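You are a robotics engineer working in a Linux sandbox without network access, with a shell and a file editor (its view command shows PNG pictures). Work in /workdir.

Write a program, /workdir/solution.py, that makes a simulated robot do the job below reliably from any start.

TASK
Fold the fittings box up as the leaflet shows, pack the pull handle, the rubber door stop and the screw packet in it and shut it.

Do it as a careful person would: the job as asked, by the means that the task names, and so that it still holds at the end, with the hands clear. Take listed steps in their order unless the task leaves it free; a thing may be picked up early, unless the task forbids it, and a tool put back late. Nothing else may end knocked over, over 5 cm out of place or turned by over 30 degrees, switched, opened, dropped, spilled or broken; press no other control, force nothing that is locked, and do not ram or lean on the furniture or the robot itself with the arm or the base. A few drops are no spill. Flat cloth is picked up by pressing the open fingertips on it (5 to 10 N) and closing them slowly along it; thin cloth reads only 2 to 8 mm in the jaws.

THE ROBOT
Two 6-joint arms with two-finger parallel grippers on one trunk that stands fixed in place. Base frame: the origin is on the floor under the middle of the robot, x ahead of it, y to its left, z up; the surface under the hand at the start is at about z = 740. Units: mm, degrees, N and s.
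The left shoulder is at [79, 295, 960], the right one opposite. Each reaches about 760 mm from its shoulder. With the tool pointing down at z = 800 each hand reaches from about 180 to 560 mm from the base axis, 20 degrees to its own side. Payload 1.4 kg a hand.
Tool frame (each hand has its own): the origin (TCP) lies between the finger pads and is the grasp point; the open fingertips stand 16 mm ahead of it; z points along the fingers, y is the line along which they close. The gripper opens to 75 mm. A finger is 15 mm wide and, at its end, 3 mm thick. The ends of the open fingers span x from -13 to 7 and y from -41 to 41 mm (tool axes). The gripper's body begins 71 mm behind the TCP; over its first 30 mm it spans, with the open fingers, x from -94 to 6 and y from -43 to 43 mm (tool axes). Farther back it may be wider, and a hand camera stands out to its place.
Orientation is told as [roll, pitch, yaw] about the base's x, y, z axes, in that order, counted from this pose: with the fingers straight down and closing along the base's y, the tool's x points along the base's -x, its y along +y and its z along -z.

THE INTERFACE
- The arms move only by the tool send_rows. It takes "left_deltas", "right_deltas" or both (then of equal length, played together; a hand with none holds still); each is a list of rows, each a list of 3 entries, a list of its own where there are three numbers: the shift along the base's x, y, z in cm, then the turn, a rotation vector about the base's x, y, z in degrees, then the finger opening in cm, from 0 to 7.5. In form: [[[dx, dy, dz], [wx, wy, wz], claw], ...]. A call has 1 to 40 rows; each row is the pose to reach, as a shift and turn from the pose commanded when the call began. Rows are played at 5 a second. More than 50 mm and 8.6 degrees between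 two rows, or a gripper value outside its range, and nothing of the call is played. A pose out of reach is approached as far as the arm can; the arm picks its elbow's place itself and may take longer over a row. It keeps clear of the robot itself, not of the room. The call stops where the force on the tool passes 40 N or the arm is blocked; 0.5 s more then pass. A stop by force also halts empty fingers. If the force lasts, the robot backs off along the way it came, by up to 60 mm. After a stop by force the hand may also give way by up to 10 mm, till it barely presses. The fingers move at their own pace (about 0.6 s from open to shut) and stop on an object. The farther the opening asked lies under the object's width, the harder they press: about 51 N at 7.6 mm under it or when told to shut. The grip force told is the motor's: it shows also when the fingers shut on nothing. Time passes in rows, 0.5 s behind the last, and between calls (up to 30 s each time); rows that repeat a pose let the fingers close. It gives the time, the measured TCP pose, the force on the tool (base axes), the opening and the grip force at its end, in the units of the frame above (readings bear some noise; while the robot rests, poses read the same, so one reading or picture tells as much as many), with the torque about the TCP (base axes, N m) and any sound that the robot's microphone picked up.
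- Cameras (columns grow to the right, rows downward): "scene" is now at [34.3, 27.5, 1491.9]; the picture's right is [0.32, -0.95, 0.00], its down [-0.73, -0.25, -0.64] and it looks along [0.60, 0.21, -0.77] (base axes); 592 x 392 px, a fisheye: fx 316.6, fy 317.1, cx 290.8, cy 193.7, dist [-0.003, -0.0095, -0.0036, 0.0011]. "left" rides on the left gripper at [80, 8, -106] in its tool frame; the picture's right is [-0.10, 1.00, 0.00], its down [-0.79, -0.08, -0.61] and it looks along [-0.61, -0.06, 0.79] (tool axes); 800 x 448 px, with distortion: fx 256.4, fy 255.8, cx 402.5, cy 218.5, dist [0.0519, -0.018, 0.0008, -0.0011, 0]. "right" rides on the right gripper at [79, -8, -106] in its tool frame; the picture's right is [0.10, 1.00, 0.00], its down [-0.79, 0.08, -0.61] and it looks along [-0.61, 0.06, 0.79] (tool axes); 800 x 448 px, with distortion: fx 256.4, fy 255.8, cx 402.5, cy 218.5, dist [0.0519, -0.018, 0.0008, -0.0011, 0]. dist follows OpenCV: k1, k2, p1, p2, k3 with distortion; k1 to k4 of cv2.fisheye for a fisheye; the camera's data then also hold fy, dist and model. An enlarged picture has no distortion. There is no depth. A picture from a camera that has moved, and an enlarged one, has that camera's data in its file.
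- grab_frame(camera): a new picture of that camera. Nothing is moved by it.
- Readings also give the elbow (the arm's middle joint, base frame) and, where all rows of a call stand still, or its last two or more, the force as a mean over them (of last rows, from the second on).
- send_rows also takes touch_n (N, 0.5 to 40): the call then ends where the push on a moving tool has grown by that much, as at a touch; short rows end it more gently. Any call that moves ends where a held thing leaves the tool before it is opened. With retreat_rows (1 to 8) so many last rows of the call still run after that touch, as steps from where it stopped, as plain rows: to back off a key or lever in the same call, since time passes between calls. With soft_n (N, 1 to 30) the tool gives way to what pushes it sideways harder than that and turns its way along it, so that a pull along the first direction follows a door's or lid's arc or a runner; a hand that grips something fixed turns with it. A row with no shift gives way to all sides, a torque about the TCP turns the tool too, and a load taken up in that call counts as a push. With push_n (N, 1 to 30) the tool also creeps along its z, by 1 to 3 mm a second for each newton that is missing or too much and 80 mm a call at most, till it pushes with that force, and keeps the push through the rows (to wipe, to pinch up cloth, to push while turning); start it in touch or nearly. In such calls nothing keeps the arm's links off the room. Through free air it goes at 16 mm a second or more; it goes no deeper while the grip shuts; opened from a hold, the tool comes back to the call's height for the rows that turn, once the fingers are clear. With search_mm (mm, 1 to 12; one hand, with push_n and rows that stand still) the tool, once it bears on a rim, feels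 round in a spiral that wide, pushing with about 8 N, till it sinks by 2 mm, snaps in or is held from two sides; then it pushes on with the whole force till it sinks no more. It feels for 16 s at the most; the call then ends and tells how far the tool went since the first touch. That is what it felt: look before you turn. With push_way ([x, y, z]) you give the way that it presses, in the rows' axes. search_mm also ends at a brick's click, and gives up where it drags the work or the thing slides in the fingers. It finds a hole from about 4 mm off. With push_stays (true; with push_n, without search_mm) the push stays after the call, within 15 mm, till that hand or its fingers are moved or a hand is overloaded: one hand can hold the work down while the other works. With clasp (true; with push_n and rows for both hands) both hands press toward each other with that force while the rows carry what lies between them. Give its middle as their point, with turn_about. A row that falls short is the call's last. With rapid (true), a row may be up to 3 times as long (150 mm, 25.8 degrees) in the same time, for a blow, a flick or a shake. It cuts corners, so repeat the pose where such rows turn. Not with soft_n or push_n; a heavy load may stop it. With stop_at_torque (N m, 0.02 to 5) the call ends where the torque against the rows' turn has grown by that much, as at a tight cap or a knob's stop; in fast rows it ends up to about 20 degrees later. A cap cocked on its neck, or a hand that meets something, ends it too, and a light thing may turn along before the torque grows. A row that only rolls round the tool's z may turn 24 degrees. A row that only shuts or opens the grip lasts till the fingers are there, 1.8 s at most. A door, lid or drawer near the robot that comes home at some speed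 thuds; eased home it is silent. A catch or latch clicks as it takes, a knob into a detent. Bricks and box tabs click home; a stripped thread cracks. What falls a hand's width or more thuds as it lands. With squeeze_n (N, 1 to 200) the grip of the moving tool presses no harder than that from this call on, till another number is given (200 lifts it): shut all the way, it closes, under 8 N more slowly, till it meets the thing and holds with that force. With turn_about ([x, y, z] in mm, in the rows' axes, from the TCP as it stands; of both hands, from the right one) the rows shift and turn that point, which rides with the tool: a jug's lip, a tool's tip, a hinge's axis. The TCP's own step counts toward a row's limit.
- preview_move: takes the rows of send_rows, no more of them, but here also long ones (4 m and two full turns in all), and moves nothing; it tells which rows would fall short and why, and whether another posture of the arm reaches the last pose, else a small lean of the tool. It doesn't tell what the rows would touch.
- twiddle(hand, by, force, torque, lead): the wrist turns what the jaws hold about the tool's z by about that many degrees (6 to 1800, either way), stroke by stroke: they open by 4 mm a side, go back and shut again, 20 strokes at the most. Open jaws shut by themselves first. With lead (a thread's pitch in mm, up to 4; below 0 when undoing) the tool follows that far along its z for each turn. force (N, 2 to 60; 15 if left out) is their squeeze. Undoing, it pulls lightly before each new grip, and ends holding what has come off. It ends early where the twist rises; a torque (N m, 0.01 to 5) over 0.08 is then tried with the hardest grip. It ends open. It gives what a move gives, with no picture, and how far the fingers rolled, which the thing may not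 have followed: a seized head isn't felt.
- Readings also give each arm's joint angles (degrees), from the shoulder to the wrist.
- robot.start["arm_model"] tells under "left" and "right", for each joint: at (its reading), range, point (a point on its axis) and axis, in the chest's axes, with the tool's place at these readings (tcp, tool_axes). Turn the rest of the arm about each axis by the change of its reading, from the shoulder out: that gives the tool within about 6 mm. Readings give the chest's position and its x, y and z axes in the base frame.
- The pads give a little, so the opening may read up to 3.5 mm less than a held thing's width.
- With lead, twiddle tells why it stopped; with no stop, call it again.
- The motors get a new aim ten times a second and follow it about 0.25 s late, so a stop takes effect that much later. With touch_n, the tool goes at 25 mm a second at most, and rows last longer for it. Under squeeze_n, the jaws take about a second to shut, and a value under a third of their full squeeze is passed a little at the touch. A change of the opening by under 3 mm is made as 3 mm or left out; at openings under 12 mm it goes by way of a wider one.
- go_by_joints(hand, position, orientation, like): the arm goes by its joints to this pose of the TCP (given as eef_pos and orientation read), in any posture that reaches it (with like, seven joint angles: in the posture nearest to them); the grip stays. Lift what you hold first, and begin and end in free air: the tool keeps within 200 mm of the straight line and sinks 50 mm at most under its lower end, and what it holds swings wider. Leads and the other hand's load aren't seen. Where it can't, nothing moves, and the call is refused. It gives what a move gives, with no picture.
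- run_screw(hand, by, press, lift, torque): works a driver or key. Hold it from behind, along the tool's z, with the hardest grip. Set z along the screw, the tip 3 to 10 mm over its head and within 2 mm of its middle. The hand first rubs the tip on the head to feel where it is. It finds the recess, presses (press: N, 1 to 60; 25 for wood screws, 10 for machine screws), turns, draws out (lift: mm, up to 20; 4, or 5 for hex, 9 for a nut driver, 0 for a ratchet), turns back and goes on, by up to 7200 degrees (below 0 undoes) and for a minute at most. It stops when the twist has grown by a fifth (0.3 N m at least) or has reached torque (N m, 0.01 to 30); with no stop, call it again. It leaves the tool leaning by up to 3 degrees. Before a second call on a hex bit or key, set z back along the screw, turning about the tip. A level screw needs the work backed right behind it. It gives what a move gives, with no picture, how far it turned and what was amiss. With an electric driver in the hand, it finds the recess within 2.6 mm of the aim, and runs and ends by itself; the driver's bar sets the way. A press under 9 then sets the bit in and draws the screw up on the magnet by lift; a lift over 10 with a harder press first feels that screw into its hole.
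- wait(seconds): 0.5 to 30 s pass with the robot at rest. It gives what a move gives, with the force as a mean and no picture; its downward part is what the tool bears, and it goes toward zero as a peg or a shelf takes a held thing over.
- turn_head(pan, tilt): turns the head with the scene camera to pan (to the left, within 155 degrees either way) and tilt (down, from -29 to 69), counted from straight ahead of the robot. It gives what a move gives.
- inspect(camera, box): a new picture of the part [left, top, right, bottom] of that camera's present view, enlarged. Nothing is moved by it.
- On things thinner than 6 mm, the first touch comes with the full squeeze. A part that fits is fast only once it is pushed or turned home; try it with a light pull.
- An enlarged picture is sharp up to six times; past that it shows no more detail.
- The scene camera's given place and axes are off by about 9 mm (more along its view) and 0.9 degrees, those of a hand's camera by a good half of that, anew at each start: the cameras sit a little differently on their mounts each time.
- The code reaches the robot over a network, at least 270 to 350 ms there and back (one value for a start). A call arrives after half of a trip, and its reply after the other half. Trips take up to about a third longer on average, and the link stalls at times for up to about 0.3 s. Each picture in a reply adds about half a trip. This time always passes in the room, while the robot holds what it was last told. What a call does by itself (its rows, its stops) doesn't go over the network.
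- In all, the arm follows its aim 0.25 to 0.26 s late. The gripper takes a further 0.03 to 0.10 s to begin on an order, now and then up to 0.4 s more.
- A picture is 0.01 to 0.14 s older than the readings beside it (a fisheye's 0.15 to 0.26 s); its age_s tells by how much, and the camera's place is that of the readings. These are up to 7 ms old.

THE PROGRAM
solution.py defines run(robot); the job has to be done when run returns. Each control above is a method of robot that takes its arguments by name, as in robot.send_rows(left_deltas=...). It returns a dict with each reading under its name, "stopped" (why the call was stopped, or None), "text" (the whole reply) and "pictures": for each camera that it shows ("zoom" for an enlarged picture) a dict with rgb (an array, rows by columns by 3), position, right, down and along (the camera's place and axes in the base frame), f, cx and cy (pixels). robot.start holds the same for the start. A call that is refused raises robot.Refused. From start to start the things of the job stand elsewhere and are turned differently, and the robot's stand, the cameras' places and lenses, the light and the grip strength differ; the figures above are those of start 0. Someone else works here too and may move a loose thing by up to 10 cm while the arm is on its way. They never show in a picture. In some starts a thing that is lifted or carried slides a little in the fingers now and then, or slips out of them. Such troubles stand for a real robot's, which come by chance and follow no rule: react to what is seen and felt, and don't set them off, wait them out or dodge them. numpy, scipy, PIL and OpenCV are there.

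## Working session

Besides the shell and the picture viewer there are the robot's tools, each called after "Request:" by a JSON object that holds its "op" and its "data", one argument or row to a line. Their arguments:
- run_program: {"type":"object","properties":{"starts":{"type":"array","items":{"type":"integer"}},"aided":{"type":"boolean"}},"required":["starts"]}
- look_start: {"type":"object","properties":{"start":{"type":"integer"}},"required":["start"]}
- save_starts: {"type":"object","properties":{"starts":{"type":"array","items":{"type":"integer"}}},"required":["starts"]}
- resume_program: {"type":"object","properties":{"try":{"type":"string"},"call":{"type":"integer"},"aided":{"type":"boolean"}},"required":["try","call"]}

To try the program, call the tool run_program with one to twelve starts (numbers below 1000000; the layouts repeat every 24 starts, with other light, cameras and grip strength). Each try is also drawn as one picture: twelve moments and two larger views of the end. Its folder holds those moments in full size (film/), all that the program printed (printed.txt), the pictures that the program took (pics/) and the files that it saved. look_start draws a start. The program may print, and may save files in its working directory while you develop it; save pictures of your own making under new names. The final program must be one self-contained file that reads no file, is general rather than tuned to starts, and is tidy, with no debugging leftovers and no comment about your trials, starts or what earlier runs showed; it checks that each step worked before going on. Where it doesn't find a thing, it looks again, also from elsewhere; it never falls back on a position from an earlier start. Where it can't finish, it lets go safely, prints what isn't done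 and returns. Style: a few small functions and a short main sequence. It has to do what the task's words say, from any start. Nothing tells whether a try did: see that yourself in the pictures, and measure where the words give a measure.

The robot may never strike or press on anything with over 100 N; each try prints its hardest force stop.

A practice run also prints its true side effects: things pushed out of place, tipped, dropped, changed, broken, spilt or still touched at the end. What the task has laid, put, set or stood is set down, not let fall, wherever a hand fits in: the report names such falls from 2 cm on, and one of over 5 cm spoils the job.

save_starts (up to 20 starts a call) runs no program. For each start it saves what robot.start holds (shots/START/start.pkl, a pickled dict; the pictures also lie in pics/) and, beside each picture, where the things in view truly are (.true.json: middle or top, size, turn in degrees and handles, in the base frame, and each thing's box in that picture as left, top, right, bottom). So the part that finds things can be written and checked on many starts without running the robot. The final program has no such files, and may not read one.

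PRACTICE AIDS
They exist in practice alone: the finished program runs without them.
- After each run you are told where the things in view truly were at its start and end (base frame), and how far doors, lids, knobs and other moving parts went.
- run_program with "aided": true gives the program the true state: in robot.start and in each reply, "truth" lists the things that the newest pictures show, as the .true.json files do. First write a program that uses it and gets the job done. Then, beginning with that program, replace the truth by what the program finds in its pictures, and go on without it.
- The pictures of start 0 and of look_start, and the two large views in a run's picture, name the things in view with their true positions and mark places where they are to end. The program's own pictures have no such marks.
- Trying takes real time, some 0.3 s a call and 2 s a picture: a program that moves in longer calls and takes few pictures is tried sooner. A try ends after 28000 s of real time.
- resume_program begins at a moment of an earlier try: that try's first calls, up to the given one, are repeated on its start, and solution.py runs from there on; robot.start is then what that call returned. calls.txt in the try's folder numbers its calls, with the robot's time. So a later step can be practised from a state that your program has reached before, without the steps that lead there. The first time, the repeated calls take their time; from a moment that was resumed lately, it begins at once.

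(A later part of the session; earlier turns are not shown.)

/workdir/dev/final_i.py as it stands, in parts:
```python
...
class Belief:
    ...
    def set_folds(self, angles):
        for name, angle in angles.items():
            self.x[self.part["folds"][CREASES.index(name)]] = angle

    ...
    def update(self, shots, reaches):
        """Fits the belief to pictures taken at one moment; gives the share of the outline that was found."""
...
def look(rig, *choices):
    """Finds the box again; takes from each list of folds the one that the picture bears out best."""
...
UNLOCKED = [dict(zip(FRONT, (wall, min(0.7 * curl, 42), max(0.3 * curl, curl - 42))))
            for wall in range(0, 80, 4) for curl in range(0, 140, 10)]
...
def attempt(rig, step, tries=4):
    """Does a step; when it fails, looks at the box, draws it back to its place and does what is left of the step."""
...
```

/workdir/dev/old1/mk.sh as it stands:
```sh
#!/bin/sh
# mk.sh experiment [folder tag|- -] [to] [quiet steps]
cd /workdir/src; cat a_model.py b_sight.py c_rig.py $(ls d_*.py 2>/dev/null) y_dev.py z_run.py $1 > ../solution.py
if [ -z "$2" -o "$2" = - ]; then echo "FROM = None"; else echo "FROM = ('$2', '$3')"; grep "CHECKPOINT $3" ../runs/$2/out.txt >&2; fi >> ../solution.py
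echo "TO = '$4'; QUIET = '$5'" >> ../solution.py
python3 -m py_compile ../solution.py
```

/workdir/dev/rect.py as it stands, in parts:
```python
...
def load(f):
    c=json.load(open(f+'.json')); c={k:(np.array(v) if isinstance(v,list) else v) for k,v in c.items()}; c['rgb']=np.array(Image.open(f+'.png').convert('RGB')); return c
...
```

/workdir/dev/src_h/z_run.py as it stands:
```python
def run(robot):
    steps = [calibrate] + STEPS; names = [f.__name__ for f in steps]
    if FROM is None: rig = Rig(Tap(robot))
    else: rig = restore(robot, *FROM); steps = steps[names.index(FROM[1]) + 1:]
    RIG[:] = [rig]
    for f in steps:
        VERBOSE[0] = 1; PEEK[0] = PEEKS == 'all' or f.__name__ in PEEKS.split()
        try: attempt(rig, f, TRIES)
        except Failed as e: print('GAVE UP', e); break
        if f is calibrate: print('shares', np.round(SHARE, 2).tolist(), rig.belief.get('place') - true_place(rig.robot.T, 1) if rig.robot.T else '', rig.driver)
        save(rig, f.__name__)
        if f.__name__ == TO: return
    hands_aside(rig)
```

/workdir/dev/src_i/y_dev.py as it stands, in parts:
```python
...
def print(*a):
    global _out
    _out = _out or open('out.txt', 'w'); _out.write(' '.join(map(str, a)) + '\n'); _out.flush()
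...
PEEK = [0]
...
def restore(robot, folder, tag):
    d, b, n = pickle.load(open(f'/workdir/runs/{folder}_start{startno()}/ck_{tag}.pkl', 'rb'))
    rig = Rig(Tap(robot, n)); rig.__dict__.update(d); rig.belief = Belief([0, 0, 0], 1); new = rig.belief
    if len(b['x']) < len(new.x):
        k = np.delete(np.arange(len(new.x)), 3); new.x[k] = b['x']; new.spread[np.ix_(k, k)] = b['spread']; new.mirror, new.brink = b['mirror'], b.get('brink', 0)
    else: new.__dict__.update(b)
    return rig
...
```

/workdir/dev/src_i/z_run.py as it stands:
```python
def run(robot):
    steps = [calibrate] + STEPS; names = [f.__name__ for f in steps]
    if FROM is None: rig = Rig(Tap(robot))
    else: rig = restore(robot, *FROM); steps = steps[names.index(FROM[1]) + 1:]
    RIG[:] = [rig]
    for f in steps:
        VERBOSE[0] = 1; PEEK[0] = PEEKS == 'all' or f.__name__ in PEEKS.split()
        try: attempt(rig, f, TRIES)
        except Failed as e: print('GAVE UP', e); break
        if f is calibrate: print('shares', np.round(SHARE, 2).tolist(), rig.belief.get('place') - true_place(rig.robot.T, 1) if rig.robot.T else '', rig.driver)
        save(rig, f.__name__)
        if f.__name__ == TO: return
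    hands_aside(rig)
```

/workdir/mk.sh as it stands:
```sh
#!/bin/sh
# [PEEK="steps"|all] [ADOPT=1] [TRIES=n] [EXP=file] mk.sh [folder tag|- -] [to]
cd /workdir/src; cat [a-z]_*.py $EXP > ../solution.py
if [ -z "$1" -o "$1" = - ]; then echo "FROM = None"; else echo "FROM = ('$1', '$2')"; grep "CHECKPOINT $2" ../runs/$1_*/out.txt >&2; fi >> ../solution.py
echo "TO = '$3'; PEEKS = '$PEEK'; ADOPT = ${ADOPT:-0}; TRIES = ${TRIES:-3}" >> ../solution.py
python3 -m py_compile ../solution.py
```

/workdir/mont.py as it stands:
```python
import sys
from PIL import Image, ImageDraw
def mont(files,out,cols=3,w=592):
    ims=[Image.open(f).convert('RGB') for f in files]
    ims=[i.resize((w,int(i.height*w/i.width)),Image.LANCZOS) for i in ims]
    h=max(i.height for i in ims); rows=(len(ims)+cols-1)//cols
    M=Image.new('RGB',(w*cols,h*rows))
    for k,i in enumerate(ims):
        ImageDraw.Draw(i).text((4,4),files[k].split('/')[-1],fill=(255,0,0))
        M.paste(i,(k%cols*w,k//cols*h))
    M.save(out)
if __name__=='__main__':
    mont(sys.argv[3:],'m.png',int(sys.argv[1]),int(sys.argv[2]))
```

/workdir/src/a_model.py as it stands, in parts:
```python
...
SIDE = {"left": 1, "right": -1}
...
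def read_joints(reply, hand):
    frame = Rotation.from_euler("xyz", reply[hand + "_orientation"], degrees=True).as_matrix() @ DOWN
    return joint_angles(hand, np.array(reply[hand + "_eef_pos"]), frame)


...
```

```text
truly, at the start (base frame, mm): fittings box middle [417.0, -16.0, 741.0], turned -23.0 degrees; pull handle middle [546.0, 355.0, 750.0], turned -17.0 degrees; fittings box inside top [418.0, -15.0, 743.0], turned -23.0 degrees; rubber door stop middle [388.0, 324.0, 750.0], turned 51.0 degrees; screw packet middle [551.0, -348.0, 750.0], turned 57.0 degrees; fittings box left front ear middle [262.0, -63.0, 741.0], turned to -0.0 degrees (shut 90.0, open 0.0); fittings box front wall middle [378.0, -110.0, 741.0], turned to -0.0 degrees (shut 90.0, open 0.0); fittings box wall top middle [368.0, -136.0, 741.0], turned to 0.0 degrees (shut 90.0, open 0.0); fittings box inner wall middle [357.0, -161.0, 741.0], turned to 0.0 degrees (shut 90.0, open 0.0); fittings box left back ear middle [340.0, 125.0, 741.0], turned to 0.0 degrees (shut 90.0, open 0.0); fittings box left side middle [301.0, 32.0, 741.0], turned to 0.0 degrees (shut 90.0, open 0.0); fittings box left lid wing middle [388.0, 213.0, 741.0], turned to 0.0 degrees (shut 90.0, open 0.0); fittings box right front ear middle [494.0, -160.0, 741.0], turned to -0.0 degrees (shut 90.0, open 0.0); fittings box back wall middle [456.0, 77.0, 741.0], turned to 0.0 degrees (shut 90.0, open 0.0); fittings box right side middle [534.0, -65.0, 741.0], turned to -0.0 degrees (shut 90.0, open 0.0); fittings box lid middle [493.0, 166.0, 741.0], turned to -0.0 degrees (shut 90.0, open 0.0)
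truly, at the end (base frame, mm): fittings box middle [387.0, -100.0, 741.0], turned -3.0 degrees; rubber door stop middle [324.0, -104.0, 753.0], turned 42.0 degrees; hanger screw middle [370.0, 478.0, 762.0], turned 0.0 degrees; hanger screw middle [370.0, 453.0, 762.0], turned 0.0 degrees; hanger screw middle [370.0, 503.0, 762.0], turned 0.0 degrees; electric cross screwdriver middle [484.0, 470.0, 899.0], turned -90.0 degrees; hanger screw middle [370.0, 528.0, 762.0], turned 0.0 degrees; screw block middle [370.0, 490.0, 750.0], turned -90.0 degrees; way bar (green end pushed in: it drives in; red: o middle [479.0, 470.0, 848.0], slid to 5.0 (shut -5.0, open 5.0); electric cross screwdriver shaft middle [485.0, 470.0, 795.0], turned to -0.0 degrees (shut 0.0, open 360.0); tool block middle [485.0, 470.0, 775.0], turned -90.0 degrees; nylon wheel middle [300.0, 730.0, 745.0], turned -90.0 degrees; fittings box wall top middle [383.0, -173.0, 791.0], turned to 87.5 degrees (shut 90.0, open 0.0); fittings box front wall middle [383.0, -177.0, 766.0], turned to 89.4 degrees (shut 90.0, open 0.0); fittings box inner wall middle [383.0, -170.0, 767.0], turned to 91.6 degrees (shut 90.0, open 0.0); fittings box lid flap middle [383.0, -166.0, 764.0], turned to 87.5 degrees (shut 90.0, open 0.0)
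truly, parts that move: fittings box left front ear turns from 90 (shut) to 0 (open) degrees: -0 at the start, -8.6 to 138.7 on the way, 89.6 at the end; fittings box front wall turns from 90 (shut) to 0 (open) degrees: -0 at the start, -0.1 to 90.6 on the way, 89.4 at the end; fittings box wall top turns from 90 (shut) to 0 (open) degrees: 0 at the start, 0 to 90.3 on the way, 87.5 at the end; fittings box inner wall turns from 90 (shut) to 0 (open) degrees: 0 at the start, 0 to 110.9 on the way, 91.6 at the end; fittings box left back ear turns from 90 (shut) to 0 (open) degrees: 0 at the start, -8.5 to 163.7 on the way, 89.7 at the end; fittings box left side turns from 90 (shut) to 0 (open) degrees: 0 at the start, 0 to 138.7 on the way, 89.5 at the end; fittings box left lid wing turns from 90 (shut) to 0 (open) degrees: 0 at the start, 0 to 167.6 on the way, 87.9 at the end; fittings box right front ear turns from 90 (shut) to 0 (open) degrees: -0 at the start, -1.4 to 139.6 on the way, 89.6 at the end

start 351: the program ran to its end; ended at 1003 s after 346 calls; force stops 0; side effects: none; picture: runs/133_start351/film.png
truly, at the start (base frame, mm): fittings box middle [371.0, 9.0, 741.0], turned 145.0 degrees; pull handle middle [428.0, 298.0, 750.0], turned -171.0 degrees; fittings box inside top [370.0, 7.0, 743.0], turned 145.0 degrees; rubber door stop middle [400.0, 429.0, 750.0], turned 180.0 degrees; screw packet middle [481.0, -260.0, 750.0], turned -76.0 degrees; fittings box right front ear middle [325.0, 165.0, 741.0], turned to -0.0 degrees (shut 90.0, open 0.0); fittings box wall top middle [444.0, 115.0, 741.0], turned to -0.0 degrees (shut 90.0, open 0.0); fittings box inner wall middle [459.0, 138.0, 741.0], turned to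 -0.0 degrees (shut 90.0, open 0.0); fittings box front wall middle [428.0, 92.0, 741.0], turned to -0.0 degrees (shut 90.0, open 0.0); fittings box right side middle [267.0, 80.0, 741.0], turned to 0.0 degrees (shut 90.0, open 0.0); fittings box right back ear middle [210.0, -3.0, 741.0], turned to 0.0 degrees (shut 90.0, open 0.0); fittings box lid flap middle [207.0, -229.0, 741.0], turned to 0.0 degrees (shut 90.0, open 0.0); fittings box left front ear middle [533.0, 22.0, 741.0], turned to -0.0 degrees (shut 90.0, open 0.0); fittings box left lid wing middle [353.0, -222.0, 741.0], turned to 0.0 degrees (shut 90.0, open 0.0); fittings box back wall middle [313.0, -75.0, 741.0], turned to -0.0 degrees (shut 90.0, open 0.0); fittings box left side middle [475.0, -63.0, 741.0], turned to 0.0 degrees (shut 90.0, open 0.0)
truly, at the end (base frame, mm): fittings box middle [394.0, 77.0, 741.0], turned 178.0 degrees; pull handle middle [384.0, 43.0, 753.0], turned 177.0 degrees; rubber door stop middle [334.0, 99.0, 753.0], turned -167.0 degrees; hanger screw middle [370.0, 553.0, 762.0], turned 0.0 degrees; electric cross screwdriver middle [484.0, 570.0, 899.0], turned -90.0 degrees; hanger screw middle [370.0, 578.0, 762.0], turned 0.0 degrees; hanger screw middle [370.0, 603.0, 762.0], turned 0.0 degrees; way bar (green end pushed in: it drives in; red: o middle [479.0, 570.0, 848.0], slid to 5.0 (shut -5.0, open 5.0); screw block middle [370.0, 590.0, 750.0], turned -90.0 degrees; electric cross screwdriver shaft middle [485.0, 570.0, 795.0], turned to -0.0 degrees (shut 0.0, open 360.0); tool block middle [485.0, 570.0, 775.0], turned -90.0 degrees; hub cap middle [300.0, 760.0, 745.0], turned 0.0 degrees; fittings box wall top middle [397.0, 150.0, 791.0], turned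 to 87.9 degrees (shut 90.0, open 0.0); fittings box front wall middle [398.0, 154.0, 766.0], turned to 89.4 degrees (shut 90.0, open 0.0); fittings box inner wall middle [397.0, 147.0, 767.0], turned to 91.3 degrees (shut 90.0, open 0.0); fittings box lid flap middle [397.0, 143.0, 765.0], turned to 87.9 degrees (shut 90.0, open 0.0)
truly, parts that move: fittings box right front ear turns from 90 (shut) to 0 (open) degrees: -0 at the start, -5.1 to 141.2 on the way, 89.6 at the end; fittings box wall top turns from 90 (shut) to 0 (open) degrees: -0 at the start, -0 to 97.5 on the way, 87.9 at the end; fittings box inner wall turns from 90 (shut) to 0 (open) degrees: -0 at the start, -0 to 108.6 on the way, 91.3 at the end; fittings box front wall turns from 90 (shut) to 0 (open) degrees: -0 at the start, -0.1 to 90.5 on the way, 89.4 at the end; fittings box right side turns from 90 (shut) to 0 (open) degrees: 0 at the start, 0 to 137.5 on the way, 89.4 at the end; fittings box right back ear turns from 90 (shut) to 0 (open) degrees: 0 at the start, -5.1 to 165.3 on the way, 89.8 at the end; fittings box lid flap turns from 90 (shut) to 0 (open) degrees: 0 at the start, 0 to 113 on the way, 87.9 at the end; fittings box left front ear turns from 90 (shut) to 0 (open) degrees: -0 at the start, -1.3 to 140.4 on the way, 89.6 at the end

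start 352: the program ran to its end; ended at 1043 s after 368 calls; force stops 0; side effects: none; picture: runs/133_start352/film.png
truly, at the start (base frame, mm): fittings box middle [404.0, 161.0, 741.0], turned 176.0 degrees; pull handle middle [454.0, 377.0, 750.0], turned 19.0 degrees; fittings box inside top [404.0, 159.0, 743.0], turned 176.0 degrees; rubber door stop middle [410.0, 481.0, 750.0], turned 89.0 degrees; screw packet middle [599.0, -309.0, 750.0], turned -8.0 degrees; fittings box right lid wing middle [275.0, -31.0, 741.0], turned to 0.0 degrees (shut 90.0, open 0.0); fittings box inner wall middle [415.0, 317.0, 741.0], turned to -0.0 degrees (shut 90.0, open 0.0); fittings box right back ear middle [272.0, 69.0, 741.0], turned to 0.0 degrees (shut 90.0, open 0.0); fittings box wall top middle [413.0, 290.0, 741.0], turned to -0.0 degrees (shut 90.0, open 0.0); fittings box front wall middle [411.0, 262.0, 741.0], turned to -0.0 degrees (shut 90.0, open 0.0); fittings box right front ear middle [285.0, 271.0, 741.0], turned to -0.0 degrees (shut 90.0, open 0.0); fittings box lid middle [391.0, -36.0, 741.0], turned to 0.0 degrees (shut 90.0, open 0.0); fittings box back wall middle [397.0, 60.0, 741.0], turned to -0.0 degrees (shut 90.0, open 0.0); fittings box right side middle [278.0, 169.0, 741.0], turned to 0.0 degrees (shut 90.0, open 0.0); fittings box lid flap middle [385.0, -127.0, 741.0], turned to 0.0 degrees (shut 90.0, open 0.0); fittings box left front ear middle [537.0, 255.0, 741.0], turned to -0.0 degrees (shut 90.0, open 0.0)
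truly, at the end (base frame, mm): fittings box middle [406.0, 77.0, 741.0], turned 180.0 degrees; pull handle middle [396.0, 45.0, 753.0], turned 0.0 degrees; rubber door stop middle [338.0, 99.0, 753.0], turned 30.0 degrees; screw packet middle [426.0, 96.0, 753.0], turned 0.0 degrees; electric cross screwdriver middle [484.0, 570.0, 899.0], turned -90.0 degrees; hanger screw middle [370.0, 553.0, 762.0], turned 0.0 degrees; hanger screw middle [370.0, 578.0, 762.0], turned 0.0 degrees; hanger screw middle [370.0, 603.0, 762.0], turned 0.0 degrees; way bar (green end pushed in: it drives in; red: o middle [479.0, 570.0, 848.0], slid to 5.0 (shut -5.0, open 5.0); screw block middle [370.0, 590.0, 750.0], turned -90.0 degrees; hanger screw middle [370.0, 628.0, 762.0], turned 0.0 degrees; electric cross screwdriver shaft middle [485.0, 570.0, 795.0], turned to -0.0 degrees (shut 0.0, open 360.0); tool block middle [485.0, 570.0, 775.0], turned -90.0 degrees; hub cap middle [300.0, 760.0, 745.0], turned 0.0 degrees; fittings box wall top middle [406.0, 150.0, 791.0], turned to 88.2 degrees (shut 90.0, open 0.0); fittings box front wall middle [406.0, 154.0, 766.0], turned to 89.4 degrees (shut 90.0, open 0.0)
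truly, parts that move: fittings box right lid wing turns from 90 (shut) to 0 (open) degrees: 0 at the start, 0 to 170.9 on the way, 88.5 at the end; fittings box inner wall turns from 90 (shut) to 0 (open) degrees: -0 at the start, -0 to 110.4 on the way, 91 at the end; fittings box right back ear turns from 90 (shut) to 0 (open) degrees: 0 at the start, -11.2 to 164.1 on the way, 89.6 at the end; fittings box wall top turns from 90 (shut) to 0 (open) degrees: -0 at the start, -0.3 to 97.2 on the way, 88.2 at the end; fittings box front wall turns from 90 (shut) to 0 (open) degrees: -0 at the start, -0.1 to 90.5 on the way, 89.4 at the end; fittings box right front ear turns from 90 (shut) to 0 (open) degrees: -0 at the start, -11.2 to 138.8 on the way, 89.6 at the end; fittings box lid turns from 90 (shut) to 0 (open) degrees: 0 at the start, -0.1 to 95.1 on the way, 95.1 at the end; fittings box back wall turns from 90 (shut) to 0 (open) degrees: -0 at the start, -0 to 90.5 on the way, 87.6 at the end
```

```bash
cd /workdir; python3 ends.py 133 >/dev/null; cp m.png ends133.png; grep -n "^def \|^class " src/f_fold.py; sed -n '/^LOCKED/,/^def raise_back/p' src/f_fold.py; ls runs/133_start346/pics | grep png | tail -22 | tr '\n' ' '
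```

```text
3:def hold(rig, hand, at, lean, press=22, edge=0):
13:def outer_pad(head, way, gap):
17:def rolled(head, lean, way, angle):
22:def start_fold(rig, hand, edge, way, depth, head, lean, roll=47):
41:def press_over(rig, hand, name, spot, goal, peak):
56:def bend(rig, hand, name, edge, poses, force, head, lean, wedge=2):
78:def sweep(name, first, last, count=10):
82:def any_fold(name):
86:def between(names, *stages):
91:def fold_panel(rig, hand, name, edge, head, lean, peak, force, least, curled=False):
108:def fold_sides(rig):
115:def swing_ear(rig, hand, name, lever):
131:def pinch_ear(rig, hand, name, width):
142:def fold_ears(rig, hand, end, width, least):
158:def fold_back_ears(rig):
164:def fold_front_ears(rig):
177:def raise_front(rig, hand):
187:def along_top(wall, top, depth=58, gap=None):
193:def crease_top(rig, hand):
208:def on_inner(*stages):
214:def roll_over(rig, hand):
237:def close_wall(rig, hand):
250:def lock_tabs(rig, hand):
259:def tuck_front(rig, hand):
270:def bear_on_front(rig, hand, force):
276:def fold_front(rig):
293:def lift_lid(rig, hand):
313:def lid_slope(rig):
318:def on_lid(back, lid, reach, push):
324:def raise_back(rig):
346:def hold_on_back(rig, hand, edge=0):
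354:def fold_wings_and_flap(rig):
LOCKED = {"front": 90, "top": 80, "inner": 100, "near side": 90, "far side": 90, "near front ear": 90, "far front ear": 90}
UNLOCKED = [dict(zip(FRONT, (wall, min(0.7 * curl, 42), max(0.3 * curl, curl - 42))))
            for wall in range(0, 80, 4) for curl in range(0, 140, 10)]


def raise_front(rig, hand):
    """Lifts the three front panels as one and bends them up against the ears."""
    start_fold(rig, hand, (-25, -178), -Y, 50, 180, (0, 0), 38)
    bend(rig, hand, "inner", (-20, -178), between(FRONT, (0, 5, 5), (45, 10, 15), (84, 14, 18)), 1.5, 180, (10, 0), 35)
    make_way(rig, hand)
    look(rig, UNLOCKED)
    if rig.angle("front") < 25:
        raise Failed("the front wall does not stay up")


def along_top(wall, top, depth=58, gap=None):
    """Fingers that reach so far down over the inner wall and the wall's top, at these folds."""
    at, _ = on_panel("top", [-18, depth - 181, CARD / 2], {"front": wall, "top": top})
    return key(at, *rolled(180, (10, 0), Y, 90 - wall - top), gap, 0)


def crease_top(rig, hand):
    """Takes the inner wall and the narrow wall top together and bends them over, so that they will clear the ears."""
    wall, top = rig.angle("front"), rig.angle("top") + rig.angle("inner")
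    rig.move({hand: [along_top(wall, top, -20, 44)]})
    rig.move({hand: [along_top(wall, top)]}, 20)
    rig.grasp(hand, 20)
    peek(rig, hand)
    rig.move({hand: [along_top(*folds) for folds in np.linspace((wall, top), (35, 96), 5)]}, 30, hold=1)
    peek(rig, hand)
    rig.move({hand: [along_top(47, 48)]}, 30)
    rig.move({hand: [key(gap=36), along_top(47, 48, -20)]}, 25)
    make_way(rig, hand)
    look(rig, UNLOCKED)


def on_inner(*stages):
    """The inner finger on the inner wall, through stages of three folds, a push along v and z, a lean and a gap."""
    return [key(on_panel("inner", [-10, -166, 0], stage)[0], 180, (0, stage["lean"]), stage["gap"], stage["gap"] / 2,
                (0, stage["v"], stage["z"])) for stage in between(FRONT + ("v", "z", "lean", "gap"), *stages)]


def roll_over(rig, hand):
    """Presses the inner wall down over the ears.

    Easing off in between lets them slide back to the front wall, which the outer finger pushes upright."""
    wall, *curl = (rig.angle(name) for name in FRONT)
    pressed, eased, down = (68, 82, 50, -2, -8, 0, 62), (88, 50, 20, 4, -1, 36, 45), (84, 80, 58, -1, -9, 0, 40)
    path = on_inner((wall - 15, *curl, 0, 0, 0, 62), (min(76, 150 - sum(curl)), *curl, 1, -1, 0, 62), pressed)
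    rig.move({hand: [key(path[0][AT] + 40 * Z, 180, (0, 0), 62, 31), path[0]]})
    rig.move({hand: path}, 14)
    peek(rig, hand)
    for _ in range(7):
        rig.move({hand: on_inner(pressed, eased)}, 10, hold=2)
        peek(rig, hand)
        rig.move({hand: on_inner(eased, down)}, 14)
        peek(rig, hand)
        if rig.where(hand)[2] < 38:
            rig.move({hand: on_inner(down, (88, 84, 74, -5, -4, 0, 40))}, 14)
            peek(rig, hand)
            return True
        pressed = down
    return False


def close_wall(rig, hand):
    """Squeezes the inner wall against the front wall; rolling the fingers lifts its tabs over the floor."""
    rig.move({hand: [key((-10, -76, 22), gap=0, pad=0, force=(0, -6, -2))]}, 8, hold=2, squeeze_n=200)
    peek(rig, hand)
    for roll in (14, 18, 22, 22):
        lifting = [key((-10, -72, 19), lean=(0, roll), pad=0)] if rig.gap(hand) > 14 else []
        rig.move({hand: lifting + [key((-10, -73, 17), lean=(0, 0), pad=0)]}, 12, hold=3)
        peek(rig, hand)
        if rig.gap(hand) < 14:
            break
    return 5 < rig.gap(hand) < 14


def lock_tabs(rig, hand):
    """Rolls the fingers, which drives the tabs into their slots, and lets go while still bearing down."""
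    u, v, _ = rig.where(hand)
    rig.move({hand: [key((u, v + 2, 21), lean=(0, -14), force=(0, -3, -8))]}, 12, hold=3, squeeze_n=24)
    peek(rig, hand)
    rig.move({hand: [key(gap=22, force=-8 * Z)]}, 12, hold=2)
    peek(rig, hand)


def tuck_front(rig, hand):
    if roll_over(rig, hand):
        if close_wall(rig, hand):
            lock_tabs(rig, hand)
        rig.move({hand: [key(), key(gap=36, lean=(0, 0))]}, 12)
    make_way(rig, hand)
    look(rig, [LOCKED] + [{**{name: rig.angle(name) for name in LOCKED}, **folds} for folds in UNLOCKED])
    if rig.angle("front") < 90:
        raise Failed("the front wall's tabs are not in their slots")


def bear_on_front(rig, hand, force):
    """Presses the front wall's top down with both fingers."""
    rig.move({hand: [key((0, -60, 115), 92, (0, 48), 60, 0), key((0, -60, 63))]})
    rig.move({hand: [key((0, -60, 52)), key(force=-force * Z)]}, 12, hold=2)


def fold_front(rig):
    front, back = rig.hands()
    hold(rig, back, (-15, 55), -45)
    if rig.angle("front") < 25:
        raise_front(rig, front)
    if sum(rig.angle(name) for name in FRONT) < 78:
        crease_top(rig, front)
    if rig.angle("front") < 90:
        tuck_front(rig, front)
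    for force in (27, 34):
        bear_on_front(rig, front, force)
        peek(rig, front)
        if rig.clicked:
            return
    raise Failed("the front wall's tabs did not click home")


def lift_lid(rig, hand):
    """Curls the flap's edge, takes it and draws the lid and the back wall up by it, so that a finger fits under them."""
    if rig.angle("flap") < 32:
        start_fold(rig, hand, (-15, 310), Y, 41.5, 180, (0, 0))
        rig.belief.set_folds({"flap": 22})
    path = [key(on_panel("flap", [-30, 292, 1.5], {"back": a, "lid": -max(0, a - 40) / 2, "flap": 50})[0],
                *rolled(180, (10, 0), Y, min(a, 20 + a / 2) - 40), force=a / 25 * turn(a * X) @ Y)
            for a in np.linspace(0, 64, 9)]
    rig.move({hand: [key(path[0][AT] + (0, 30, 40), path[0][HEAD], path[0][LEAN], 56, 0), key(path[0][AT] + 14 * Y)]})
    peek(rig, hand)
    rig.move({hand: path[:1]}, 14)
    rig.grasp(hand, 20)
    peek(rig, hand)
    rig.move({hand: path}, 30, hold=1)
    peek(rig, hand)
    rig.move({hand: path[:2:-1]}, 30)
    rig.move({hand: [key(gap=40)]}, hold=1)
    rig.move({hand: [key(path[3][AT] + (0, 40, 15)), key(path[3][AT] + (0, 90, 30))]})


def lid_slope(rig):
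    _, v, z = on_panel("lid", [0, 268.5, 0], rig.belief.angles())[0]
    return np.degrees(np.arctan2(z, v - 76.5))


def on_lid(back, lid, reach, push):
    """A fingertip on the lid's outside at these folds, so far from its crease."""
    at, frame = on_panel("lid", [-10, 125.6 + reach, -3], {"back": back, "lid": lid})
    return key(at, 180, (0, -52), 0, 0, push * frame[:, 2])


def raise_back(rig):
110_zoom.png 111_zoom.png 122_zoom.png 127_zoom.png 128_zoom.png 138_zoom.png 139_zoom.png 150_zoom.png 155_zoom.png 166_zoom.png 176_zoom.png 197_zoom.png 201_zoom.png 204_zoom.png 224_zoom.png 228_zoom.png 231_zoom.png 249_zoom.png 253_zoom.png 258_zoom.png 261_zoom.png 281_zoom.png 
```

View /workdir/ends133.png

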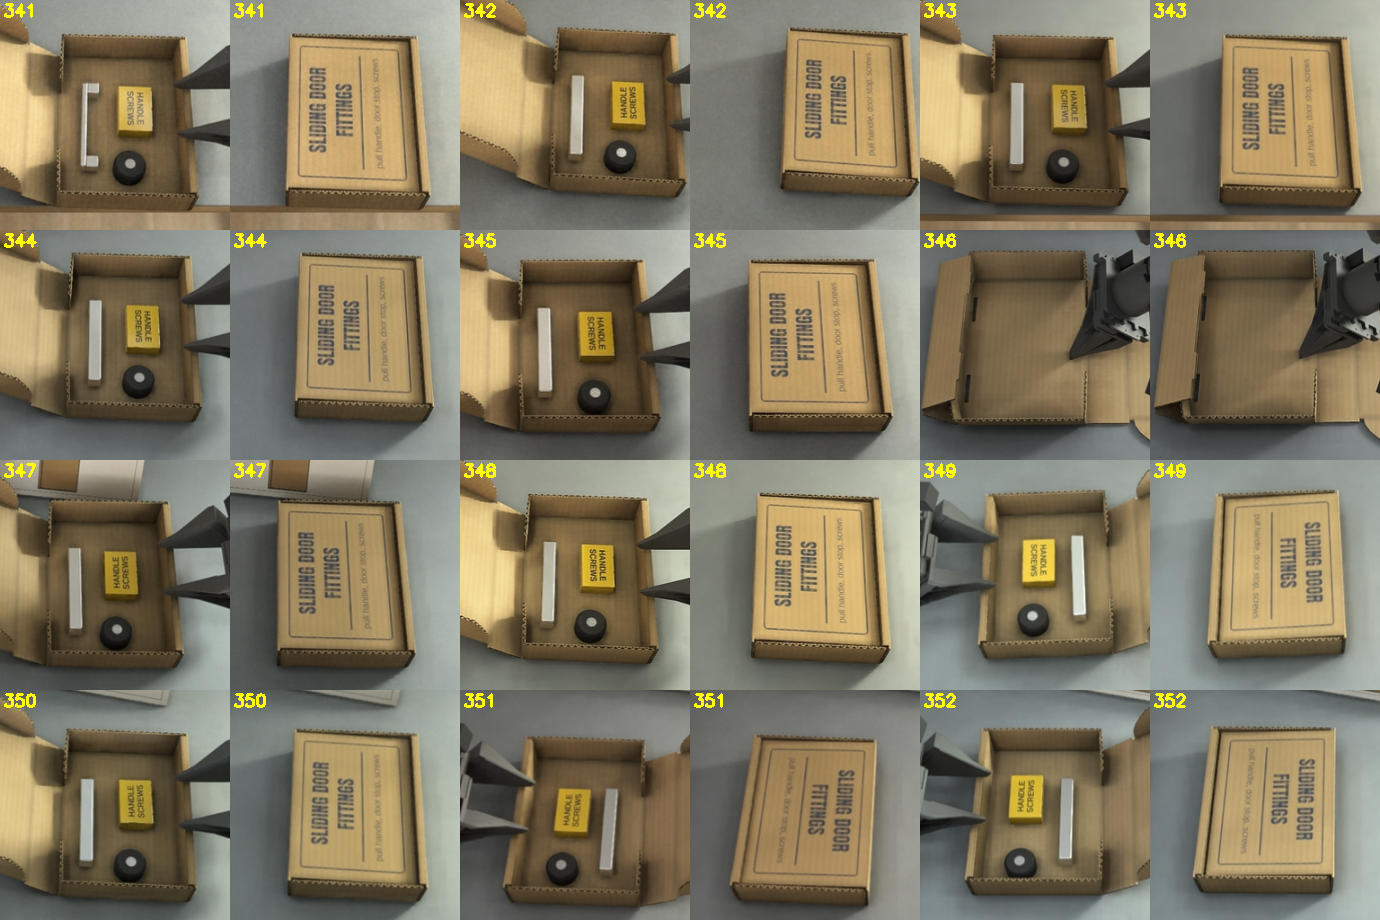

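```bash
cd /workdir; P=runs/133_start346/pics; python3 mont.py 4 400 $P/139_zoom.png $P/150_zoom.png $P/155_zoom.png $P/166_zoom.png $P/176_zoom.png $P/197_zoom.png $P/204_zoom.png $P/224_zoom.png; sed -n 105,175p runs/133_start346/calls.txt | tr '\n' ';'; PEEK=fold_front TRIES=2 ./mk.sh - - fold_front; sed -n 1,106p src/f_fold.py
```

```text
105 285.5 s send_rows;106 288.0 s send_rows;107 290.7 s send_rows;108 293.9 s send_rows;109 294.1 s inspect;110 295.2 s inspect;111 299.8 s send_rows;112 303.8 s send_rows;113 306.6 s send_rows;114 309.4 s send_rows;115 311.6 s send_rows;116 313.7 s send_rows;117 316.3 s send_rows;118 319.3 s send_rows;119 319.6 s inspect;120 325.3 s send_rows;121 329.7 s send_rows;122 331.7 s send_rows;123 332.0 s inspect;124 337.8 s send_rows;125 341.0 s send_rows;126 343.8 s send_rows;127 346.0 s send_rows;128 349.5 s send_rows;129 353.1 s send_rows;130 358.7 s send_rows;131 362.4 s send_rows;132 364.6 s send_rows;133 364.9 s inspect;134 368.5 s send_rows;135 370.5 s send_rows;136 373.1 s send_rows;137 374.4 s wait;138 378.6 s send_rows;139 381.2 s send_rows;140 383.4 s send_rows;141 386.1 s send_rows;142 386.3 s inspect;143 389.8 s send_rows;144 392.9 s send_rows;145 398.1 s send_rows;146 401.9 s send_rows;147 407.1 s send_rows;148 411.0 s send_rows;149 416.2 s send_rows;150 420.1 s send_rows;151 425.3 s send_rows;152 429.1 s send_rows;153 431.0 s send_rows;154 432.8 s send_rows;155 437.1 s send_rows;156 439.9 s send_rows;157 441.4 s send_rows;158 444.2 s send_rows;159 447.6 s send_rows;160 447.9 s inspect;161 454.8 s send_rows;162 459.1 s send_rows;163 459.3 s inspect;164 465.5 s send_rows;165 467.5 s send_rows;166 467.8 s inspect;167 472.2 s send_rows;168 474.0 s send_rows;169 479.3 s send_rows;170 483.1 s send_rows;171 488.3 s send_rows;172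 492.2 s send_rows;173 497.4 s send_rows;174 501.3 s send_rows;175 502.7 s send_rows;# ---------------------------------------------------------------- folding

def hold(rig, hand, at, lean, press=22, edge=0):
    """Brings the box to its work place and pins it to the table there with shut fingers."""
    place_box(rig, edge)
    if hand not in rig.pinning():
        at = np.array([*at, CARD])
        rig.move({hand: [key(at + 80 * Z, 180, (0, lean), 0, 0), key(at + 10 * Z)]})
        rig.move({hand: [key(at), key(force=-press * Z)]}, 12)
        look(rig)


def outer_pad(head, way, gap):
    return np.sign(attitude(head, (0, 0))[:, 1] @ way) * gap / 2


def rolled(head, lean, way, angle):
    """The heading and lean of a hand that has turned with a panel by this angle."""
    return head_and_lean(turn(np.cross(way, Z) * angle) @ attitude(head, lean))


def start_fold(rig, hand, edge, way, depth, head, lean, roll=47):
    """Catches a flat panel's edge with one finger, pins the card behind its crease with the other and rolls it up."""
    at, gap, press = np.array([*edge, CARD]) - (depth + 7) * way, depth + 15, -23 * Z - 4 * way
    pad = -outer_pad(head, way, gap)
    rolling = [key(at + 4 * way, *rolled(head, lean, way, angle), depth - 12 if angle > 25 else 0, pad * depth / gap,
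                   press + (Z + 0.4 * way) * angle / 5) for angle in (0, 12, 24, 33, roll)]
    for tilt in (-2, -1, -3, -2, 0):
        rig.move({hand: [key(at + 70 * Z, *rolled(head, lean, way, tilt), gap, pad), key(at + 10 * Z)]})
        rig.move({hand: [key(at), key(force=press), key(gap=0, force=press)]}, 10, hold=3, squeeze_n=19)
        rig.move({hand: rolling[:3]}, 28, hold=2)
        caught = rig.gap(hand) > depth - 16
        if caught:
            rig.move({hand: rolling[3:]}, 28, hold=1)
        rig.move({hand: [key(at + 4 * way + 3 * Z), key(gap=gap, pad=pad), key(at + 45 * Z, head, lean)]})
        if caught:
            return
    raise Failed("a panel's edge could not be lifted")


def press_over(rig, hand, name, spot, goal, peak):
    """Presses a standing panel on over in short steps, each from where it has got to and as hard as it needs."""
    _, crease, way, _ = PANELS[name]
    for _ in range(12):
        lever = rig.where(hand) - (*crease, CARD / 2)
        angle = 93 - np.degrees(np.arctan2(lever @ way, lever[2]))
        force = np.clip(np.linalg.norm(rig.last[hand][FORCE]) + (goal - angle) / 12, 2, 14)
        if goal == peak and angle > peak - 4:
            return
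        goal = min(angle + 18, peak)
        at, frame = on_panel(name, spot, {name: goal})
        rig.move({hand: [key(at, force=force * frame[:, 2])]}, 14)
        peek(rig, hand)


def bend(rig, hand, name, edge, poses, force, head, lean, wedge=2):
    """Takes a panel's raised edge with the inside of the outer finger and carries it through these folds."""
    way, path = PANELS[name][2], []
    for share, angles in zip(np.linspace(0, 1, len(poses)), poses):
        at, frame = on_panel(name, [*edge, 0], angles)
        low = max(0, 1 - 2.5 * share)
        pose, finger = rolled(head, lean, way, -wedge * low), turn(np.cross(Z, way) * wedge * low) @ Z
        at = at - 2 * frame @ way - 10 * (finger if frame[:, 2] @ finger > 0 else frame @ way)
        push = min(2 * share, 0.25 + 0.75 * share) * Z - 0.45 * low * way
        path.append(key([*at[:2], max(at[2], 2)], *pose, force=force * frame @ push))
    at, rising = path[0][AT] + (11 + wedge / 5) * way, [angles[name] for angles in poses if angles[name] < 104]
    rig.move({hand: [key(at + 70 * Z, path[0][HEAD], path[0][LEAN], 70, outer_pad(head, way, 70)), key(at)]})
    rig.move({hand: path[:len(rising)]}, 14, hold=1)
    if len(rising) < len(path):
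        press_over(rig, hand, name, (*edge, 0) - 12 * way, rising[-1], poses[-1][name])
    else:
        rig.insist(hand, unit(path[-1][FORCE]), 2 * force)
    peek(rig, hand)
    back = [key(waypoint[AT] + 2 * Z) for waypoint in path[-2:len(path) * 2 // 5 - 1:-1]]
    rig.move({hand: back + [key(back[-1][AT] + 10 * way), key(back[-1][AT] + 10 * way + 55 * Z)]}, 14)


def sweep(name, first, last, count=10):
    return [{name: angle} for angle in np.linspace(first, last, count)]


def any_fold(name):
    return sweep(name, -60, 140, 101) if name.endswith(" ear") else sweep(name, 0, 130, 66)


def between(names, *stages):
    steps = [np.linspace(a, b, 4)[:3] for a, b in zip(stages, stages[1:])] + [stages[-1:]]
    return [dict(zip(names, angles)) for angles in np.concatenate(steps)]


def fold_panel(rig, hand, name, edge, head, lean, peak, force, least, curled=False):
    """Folds a flat panel so far over that it stays at the least angle or more when it has sprung back."""
    _, crease, way, _ = PANELS[name]
    for more in (0, 5, 10):
        if rig.angle(name) >= least:
            return
        try:
            if rig.angle(name) < 32 and not curled:
                start_fold(rig, hand, edge, way, np.subtract(edge, crease) @ way[:2], head, lean)
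            bend(rig, hand, name, edge, sweep(name, 10, peak + more, 11), force, head, lean)
        finally:
            make_way(rig, hand)
            look(rig, any_fold(name))
    if rig.angle(name) < least:
        raise Failed(f"the {name} does not stay up")
```

View /workdir/m.png

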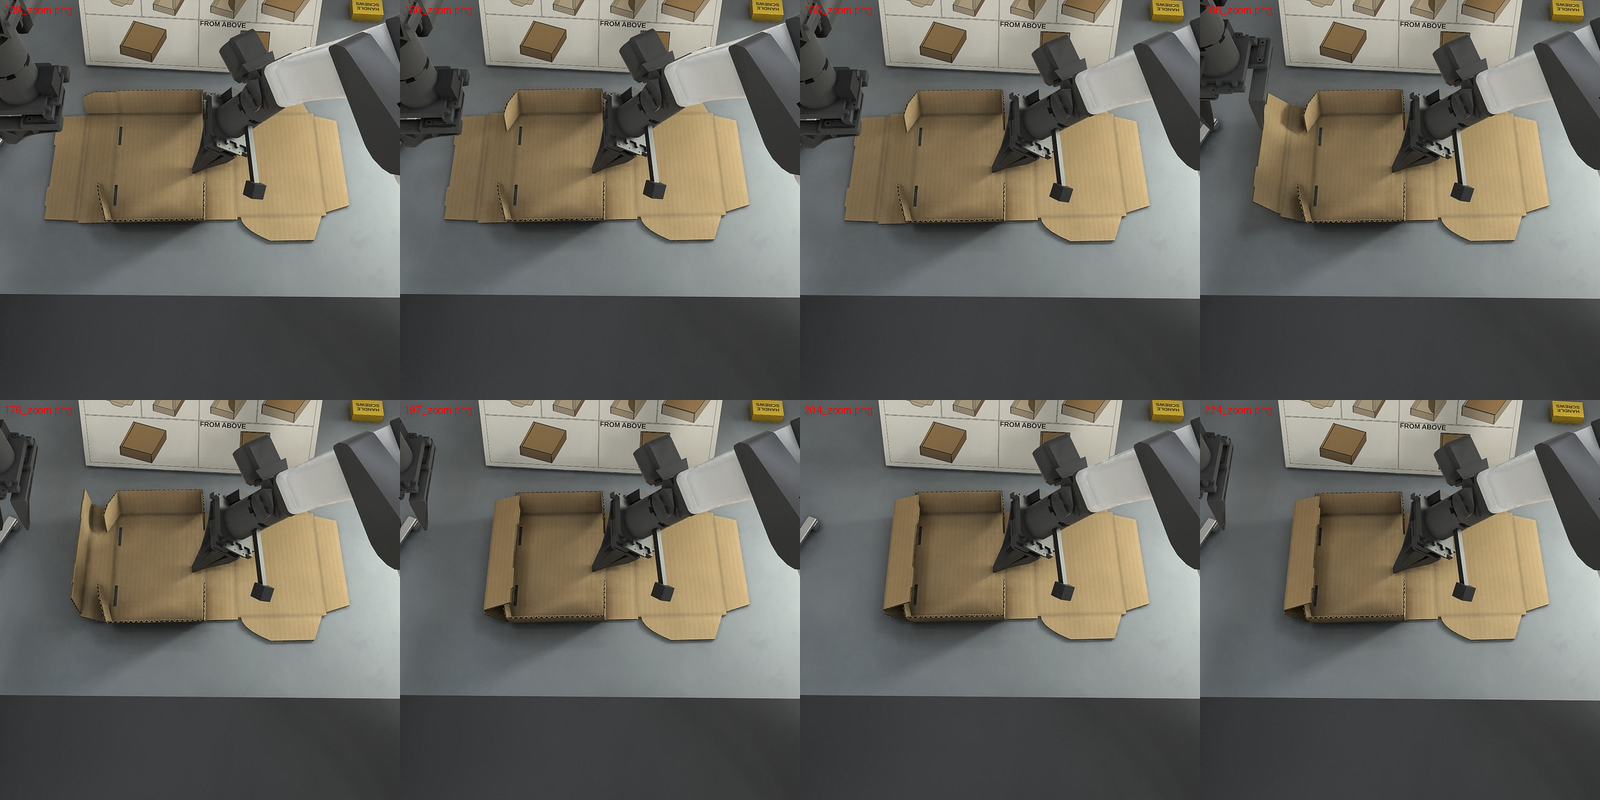

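Request:
{"op": "run_program", "data": {
  "starts": [346],
  "aided": true
}}

```text
start 346: the program ran to its end; ended at 485 s after 186 calls; force stops 0; side effects: none; picture: runs/134_start346/film.png
truly, at the start (base frame, mm): fittings box middle [383.0, -77.0, 741.0], turned -162.0 degrees; pull handle middle [435.0, 369.0, 750.0], turned -20.0 degrees; fittings box inside top [384.0, -78.0, 743.0], turned -162.0 degrees; rubber door stop middle [229.0, 414.0, 750.0], turned 108.0 degrees; screw packet middle [755.0, -298.0, 750.0], turned 87.0 degrees; fittings box inner wall middle [336.0, 73.0, 741.0], turned to -0.0 degrees (shut 90.0, open 0.0); fittings box right side middle [263.0, -115.0, 741.0], turned to 0.0 degrees (shut 90.0, open 0.0); fittings box wall top middle [344.0, 46.0, 741.0], turned to -0.0 degrees (shut 90.0, open 0.0); fittings box right back ear middle [294.0, -211.0, 741.0], turned to 0.0 degrees (shut 90.0, open 0.0); fittings box front wall middle [352.0, 20.0, 741.0], turned to -0.0 degrees (shut 90.0, open 0.0); fittings box back wall middle [414.0, -173.0, 741.0], turned to -0.0 degrees (shut 90.0, open 0.0); fittings box left front ear middle [472.0, 59.0, 741.0], turned to -0.0 degrees (shut 90.0, open 0.0); fittings box right front ear middle [232.0, -17.0, 741.0], turned to -0.0 degrees (shut 90.0, open 0.0); fittings box right lid wing middle [334.0, -303.0, 741.0], turned to 0.0 degrees (shut 90.0, open 0.0); fittings box lid middle [443.0, -265.0, 741.0], turned to 0.0 degrees (shut 90.0, open 0.0); fittings box left side middle [503.0, -38.0, 741.0], turned to 0.0 degrees (shut 90.0, open 0.0)
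truly, at the end (base frame, mm): fittings box middle [410.0, 99.0, 742.0], turned -177.0 degrees; pull handle middle [435.0, 369.0, 750.0], turned -20.0 degrees; fittings box inside top [410.0, 97.0, 743.0], turned -177.0 degrees; rubber door stop middle [229.0, 414.0, 750.0], turned 108.0 degrees; screw packet middle [755.0, -298.0, 750.0], turned 87.0 degrees; fittings box lid flap middle [425.0, -189.0, 742.0], turned to 0.0 degrees (shut 90.0, open 0.0); fittings box wall top middle [407.0, 173.0, 791.0], turned to 88.6 degrees (shut 90.0, open 0.0); fittings box front wall middle [407.0, 176.0, 766.0], turned to 89.4 degrees (shut 90.0, open 0.0); fittings box inner wall middle [407.0, 169.0, 767.0], turned to 90.5 degrees (shut 90.0, open 0.0); fittings box left front ear middle [479.0, 176.0, 766.0], turned to 89.6 degrees (shut 90.0, open 0.0); fittings box lid middle [420.0, -98.0, 742.0], turned to -0.0 degrees (shut 90.0, open 0.0); fittings box left lid wing middle [536.0, -95.0, 742.0], turned to 0.0 degrees (shut 90.0, open 0.0); fittings box right lid wing middle [305.0, -107.0, 742.0], turned to 0.0 degrees (shut 90.0, open 0.0); electric cross screwdriver middle [484.0, 520.0, 899.0], turned -90.0 degrees; tool block middle [485.0, 520.0, 775.0], turned -90.0 degrees; fittings box left side middle [512.0, 104.0, 766.0], turned to 89.1 degrees (shut 90.0, open 0.0)
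truly, parts that move: fittings box inner wall turns from 90 (shut) to 0 (open) degrees: -0 at the start, -0.1 to 103.1 on the way, 90.5 at the end; fittings box right side turns from 90 (shut) to 0 (open) degrees: 0 at the start, 0 to 138.1 on the way, 89.1 at the end; fittings box wall top turns from 90 (shut) to 0 (open) degrees: -0 at the start, -0 to 98.3 on the way, 88.6 at the end; fittings box right back ear turns from 90 (shut) to 0 (open) degrees: 0 at the start, -6.6 to 171.7 on the way, 94.6 at the end; fittings box front wall turns from 90 (shut) to 0 (open) degrees: -0 at the start, -0.1 to 90.6 on the way, 89.4 at the end; fittings box back wall turns from 90 (shut) to 0 (open) degrees: -0 at the start, -0 to 1 on the way, 0 at the end; fittings box left front ear turns from 90 (shut) to 0 (open) degrees: -0 at the start, -3.8 to 139.4 on the way, 89.6 at the end; fittings box right front ear turns from 90 (shut) to 0 (open) degrees: -0 at the start, -6.6 to 139.9 on the way, 89.6 at the end
```

```bash
cd /workdir; cat seg.sh; ./seg.sh 134_start346 fold_front_ears fold_front | cut -c1-170; cat > dev/exp_f.py <<'E'
def run(robot):
    rig = restore(robot, '134', 'calibrate'); RIG[:] = [rig]
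    d, b, n = pickle.load(open('/workdir/runs/134_start346/ck_fold_front_ears.pkl', 'rb'))
    rig.belief.__dict__.update(b); rig.work_x, rig.free_to = d['work_x'], d['free_to']
    d, _, n = pickle.load(open('/workdir/runs/134_start346/ck_clear_table.pkl', 'rb'))
    for k in ('command', 'aim', 'ways', 'last'): setattr(rig, k, d[k])
    rig.belief.x[rig.belief.part['place']] = (399, 87, 1)
    rig.belief.set_folds({'front': 52, 'top': 37, 'inner': 68}); PEEK[0] = 1
    print({h: read_joints(rig.reply, h) - rig.command[h] for h in SIDE})
    look(rig); look(rig, UNLOCKED)
    try: attempt(rig, fold_front, 1)
    except Failed as e: print('GAVE UP', e)
E
EXP=../dev/exp_f.py ./mk.sh
```

```text
#!/bin/sh
# seg.sh run from to
awk -v a=$2 -v b=$3 '{n=($1=="T"||$1=="NOTE"||$1=="CLIP"||$1=="CLOSE")?$2:$1} n+0>=a&&n+0<=b' /workdir/runs/$1/out.txt | sed -E 's/ err \[.*//; s/ f=0 0 0//' | cut -c1-130; echo
```

Request:
{"op": "resume_program", "data": {
  "try": "133_start346",
  "call": 162,
  "aided": true
}}

```text
start 346: the program ran to its end; ended at 544 s after 38 calls; force stops 0; side effects: none; picture: runs/135_start346/film.png
truly, at the start (base frame, mm): fittings box middle [383.0, -77.0, 741.0], turned -162.0 degrees; pull handle middle [435.0, 369.0, 750.0], turned -20.0 degrees; fittings box inside top [384.0, -78.0, 743.0], turned -162.0 degrees; rubber door stop middle [229.0, 414.0, 750.0], turned 108.0 degrees; screw packet middle [755.0, -298.0, 750.0], turned 87.0 degrees; fittings box inner wall middle [336.0, 73.0, 741.0], turned to -0.0 degrees (shut 90.0, open 0.0); fittings box right side middle [263.0, -115.0, 741.0], turned to 0.0 degrees (shut 90.0, open 0.0); fittings box wall top middle [344.0, 46.0, 741.0], turned to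 -0.0 degrees (shut 90.0, open 0.0); fittings box right back ear middle [294.0, -211.0, 741.0], turned to 0.0 degrees (shut 90.0, open 0.0); fittings box front wall middle [352.0, 20.0, 741.0], turned to -0.0 degrees (shut 90.0, open 0.0); fittings box back wall middle [414.0, -173.0, 741.0], turned to -0.0 degrees (shut 90.0, open 0.0); fittings box left front ear middle [472.0, 59.0, 741.0], turned to -0.0 degrees (shut 90.0, open 0.0); fittings box right front ear middle [232.0, -17.0, 741.0], turned to -0.0 degrees (shut 90.0, open 0.0); fittings box right lid wing middle [334.0, -303.0, 741.0], turned to 0.0 degrees (shut 90.0, open 0.0); fittings box lid middle [443.0, -265.0, 741.0], turned to 0.0 degrees (shut 90.0, open 0.0); fittings box left side middle [503.0, -38.0, 741.0], turned to 0.0 degrees (shut 90.0, open 0.0)
truly, at the end (base frame, mm): fittings box middle [410.0, 95.0, 742.0], turned -178.0 degrees; pull handle middle [435.0, 369.0, 750.0], turned -20.0 degrees; fittings box inside top [410.0, 93.0, 743.0], turned -178.0 degrees; rubber door stop middle [229.0, 414.0, 750.0], turned 108.0 degrees; screw packet middle [755.0, -298.0, 750.0], turned 87.0 degrees; fittings box wall top middle [406.0, 201.0, 784.0], turned to 37.0 degrees (shut 90.0, open 0.0); fittings box lid flap middle [420.0, -194.0, 742.0], turned to 0.0 degrees (shut 90.0, open 0.0); fittings box inner wall middle [406.0, 179.0, 797.0], turned to 67.2 degrees (shut 90.0, open 0.0); fittings box front wall middle [406.0, 187.0, 761.0], turned to 52.4 degrees (shut 90.0, open 0.0); fittings box left front ear middle [486.0, 176.0, 772.0], turned to 80.1 degrees (shut 90.0, open 0.0); fittings box right front ear middle [328.0, 171.0, 772.0], turned to 78.1 degrees (shut 90.0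, open 0.0); fittings box lid middle [417.0, -102.0, 742.0], turned to -0.1 degrees (shut 90.0, open 0.0); fittings box left lid wing middle [533.0, -101.0, 742.0], turned to 0.0 degrees (shut 90.0, open 0.0); fittings box right lid wing middle [301.0, -110.0, 742.0], turned to 0.0 degrees (shut 90.0, open 0.0); electric cross screwdriver middle [484.0, 520.0, 899.0], turned -90.0 degrees; electric cross screwdriver shaft middle [485.0, 520.0, 795.0], turned to -0.0 degrees (shut 0.0, open 360.0)
truly, parts that move: fittings box inner wall turns from 90 (shut) to 0 (open) degrees: -0 at the start, -0 to 119.6 on the way, 67.2 at the end; fittings box right side turns from 90 (shut) to 0 (open) degrees: 0 at the start, 0 to 137.8 on the way, 77.6 at the end; fittings box wall top turns from 90 (shut) to 0 (open) degrees: -0 at the start, -0 to 75.1 on the way, 37 at the end; fittings box right back ear turns from 90 (shut) to 0 (open) degrees: 0 at the start, -5.8 to 163.7 on the way, 88.7 at the end; fittings box front wall turns from 90 (shut) to 0 (open) degrees: -0 at the start, -0.1 to 92.4 on the way, 52.4 at the end; fittings box back wall turns from 90 (shut) to 0 (open) degrees: -0 at the start, -0 to 0.9 on the way, 0 at the end; fittings box left front ear turns from 90 (shut) to 0 (open) degrees: -0 at the start, -0.6 to 139.9 on the way, 80.1 at the end; fittings box right front ear turns from 90 (shut) to 0 (open) degrees: -0 at the start, -5.8 to 137.7 on the way, 78.1 at the end
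```

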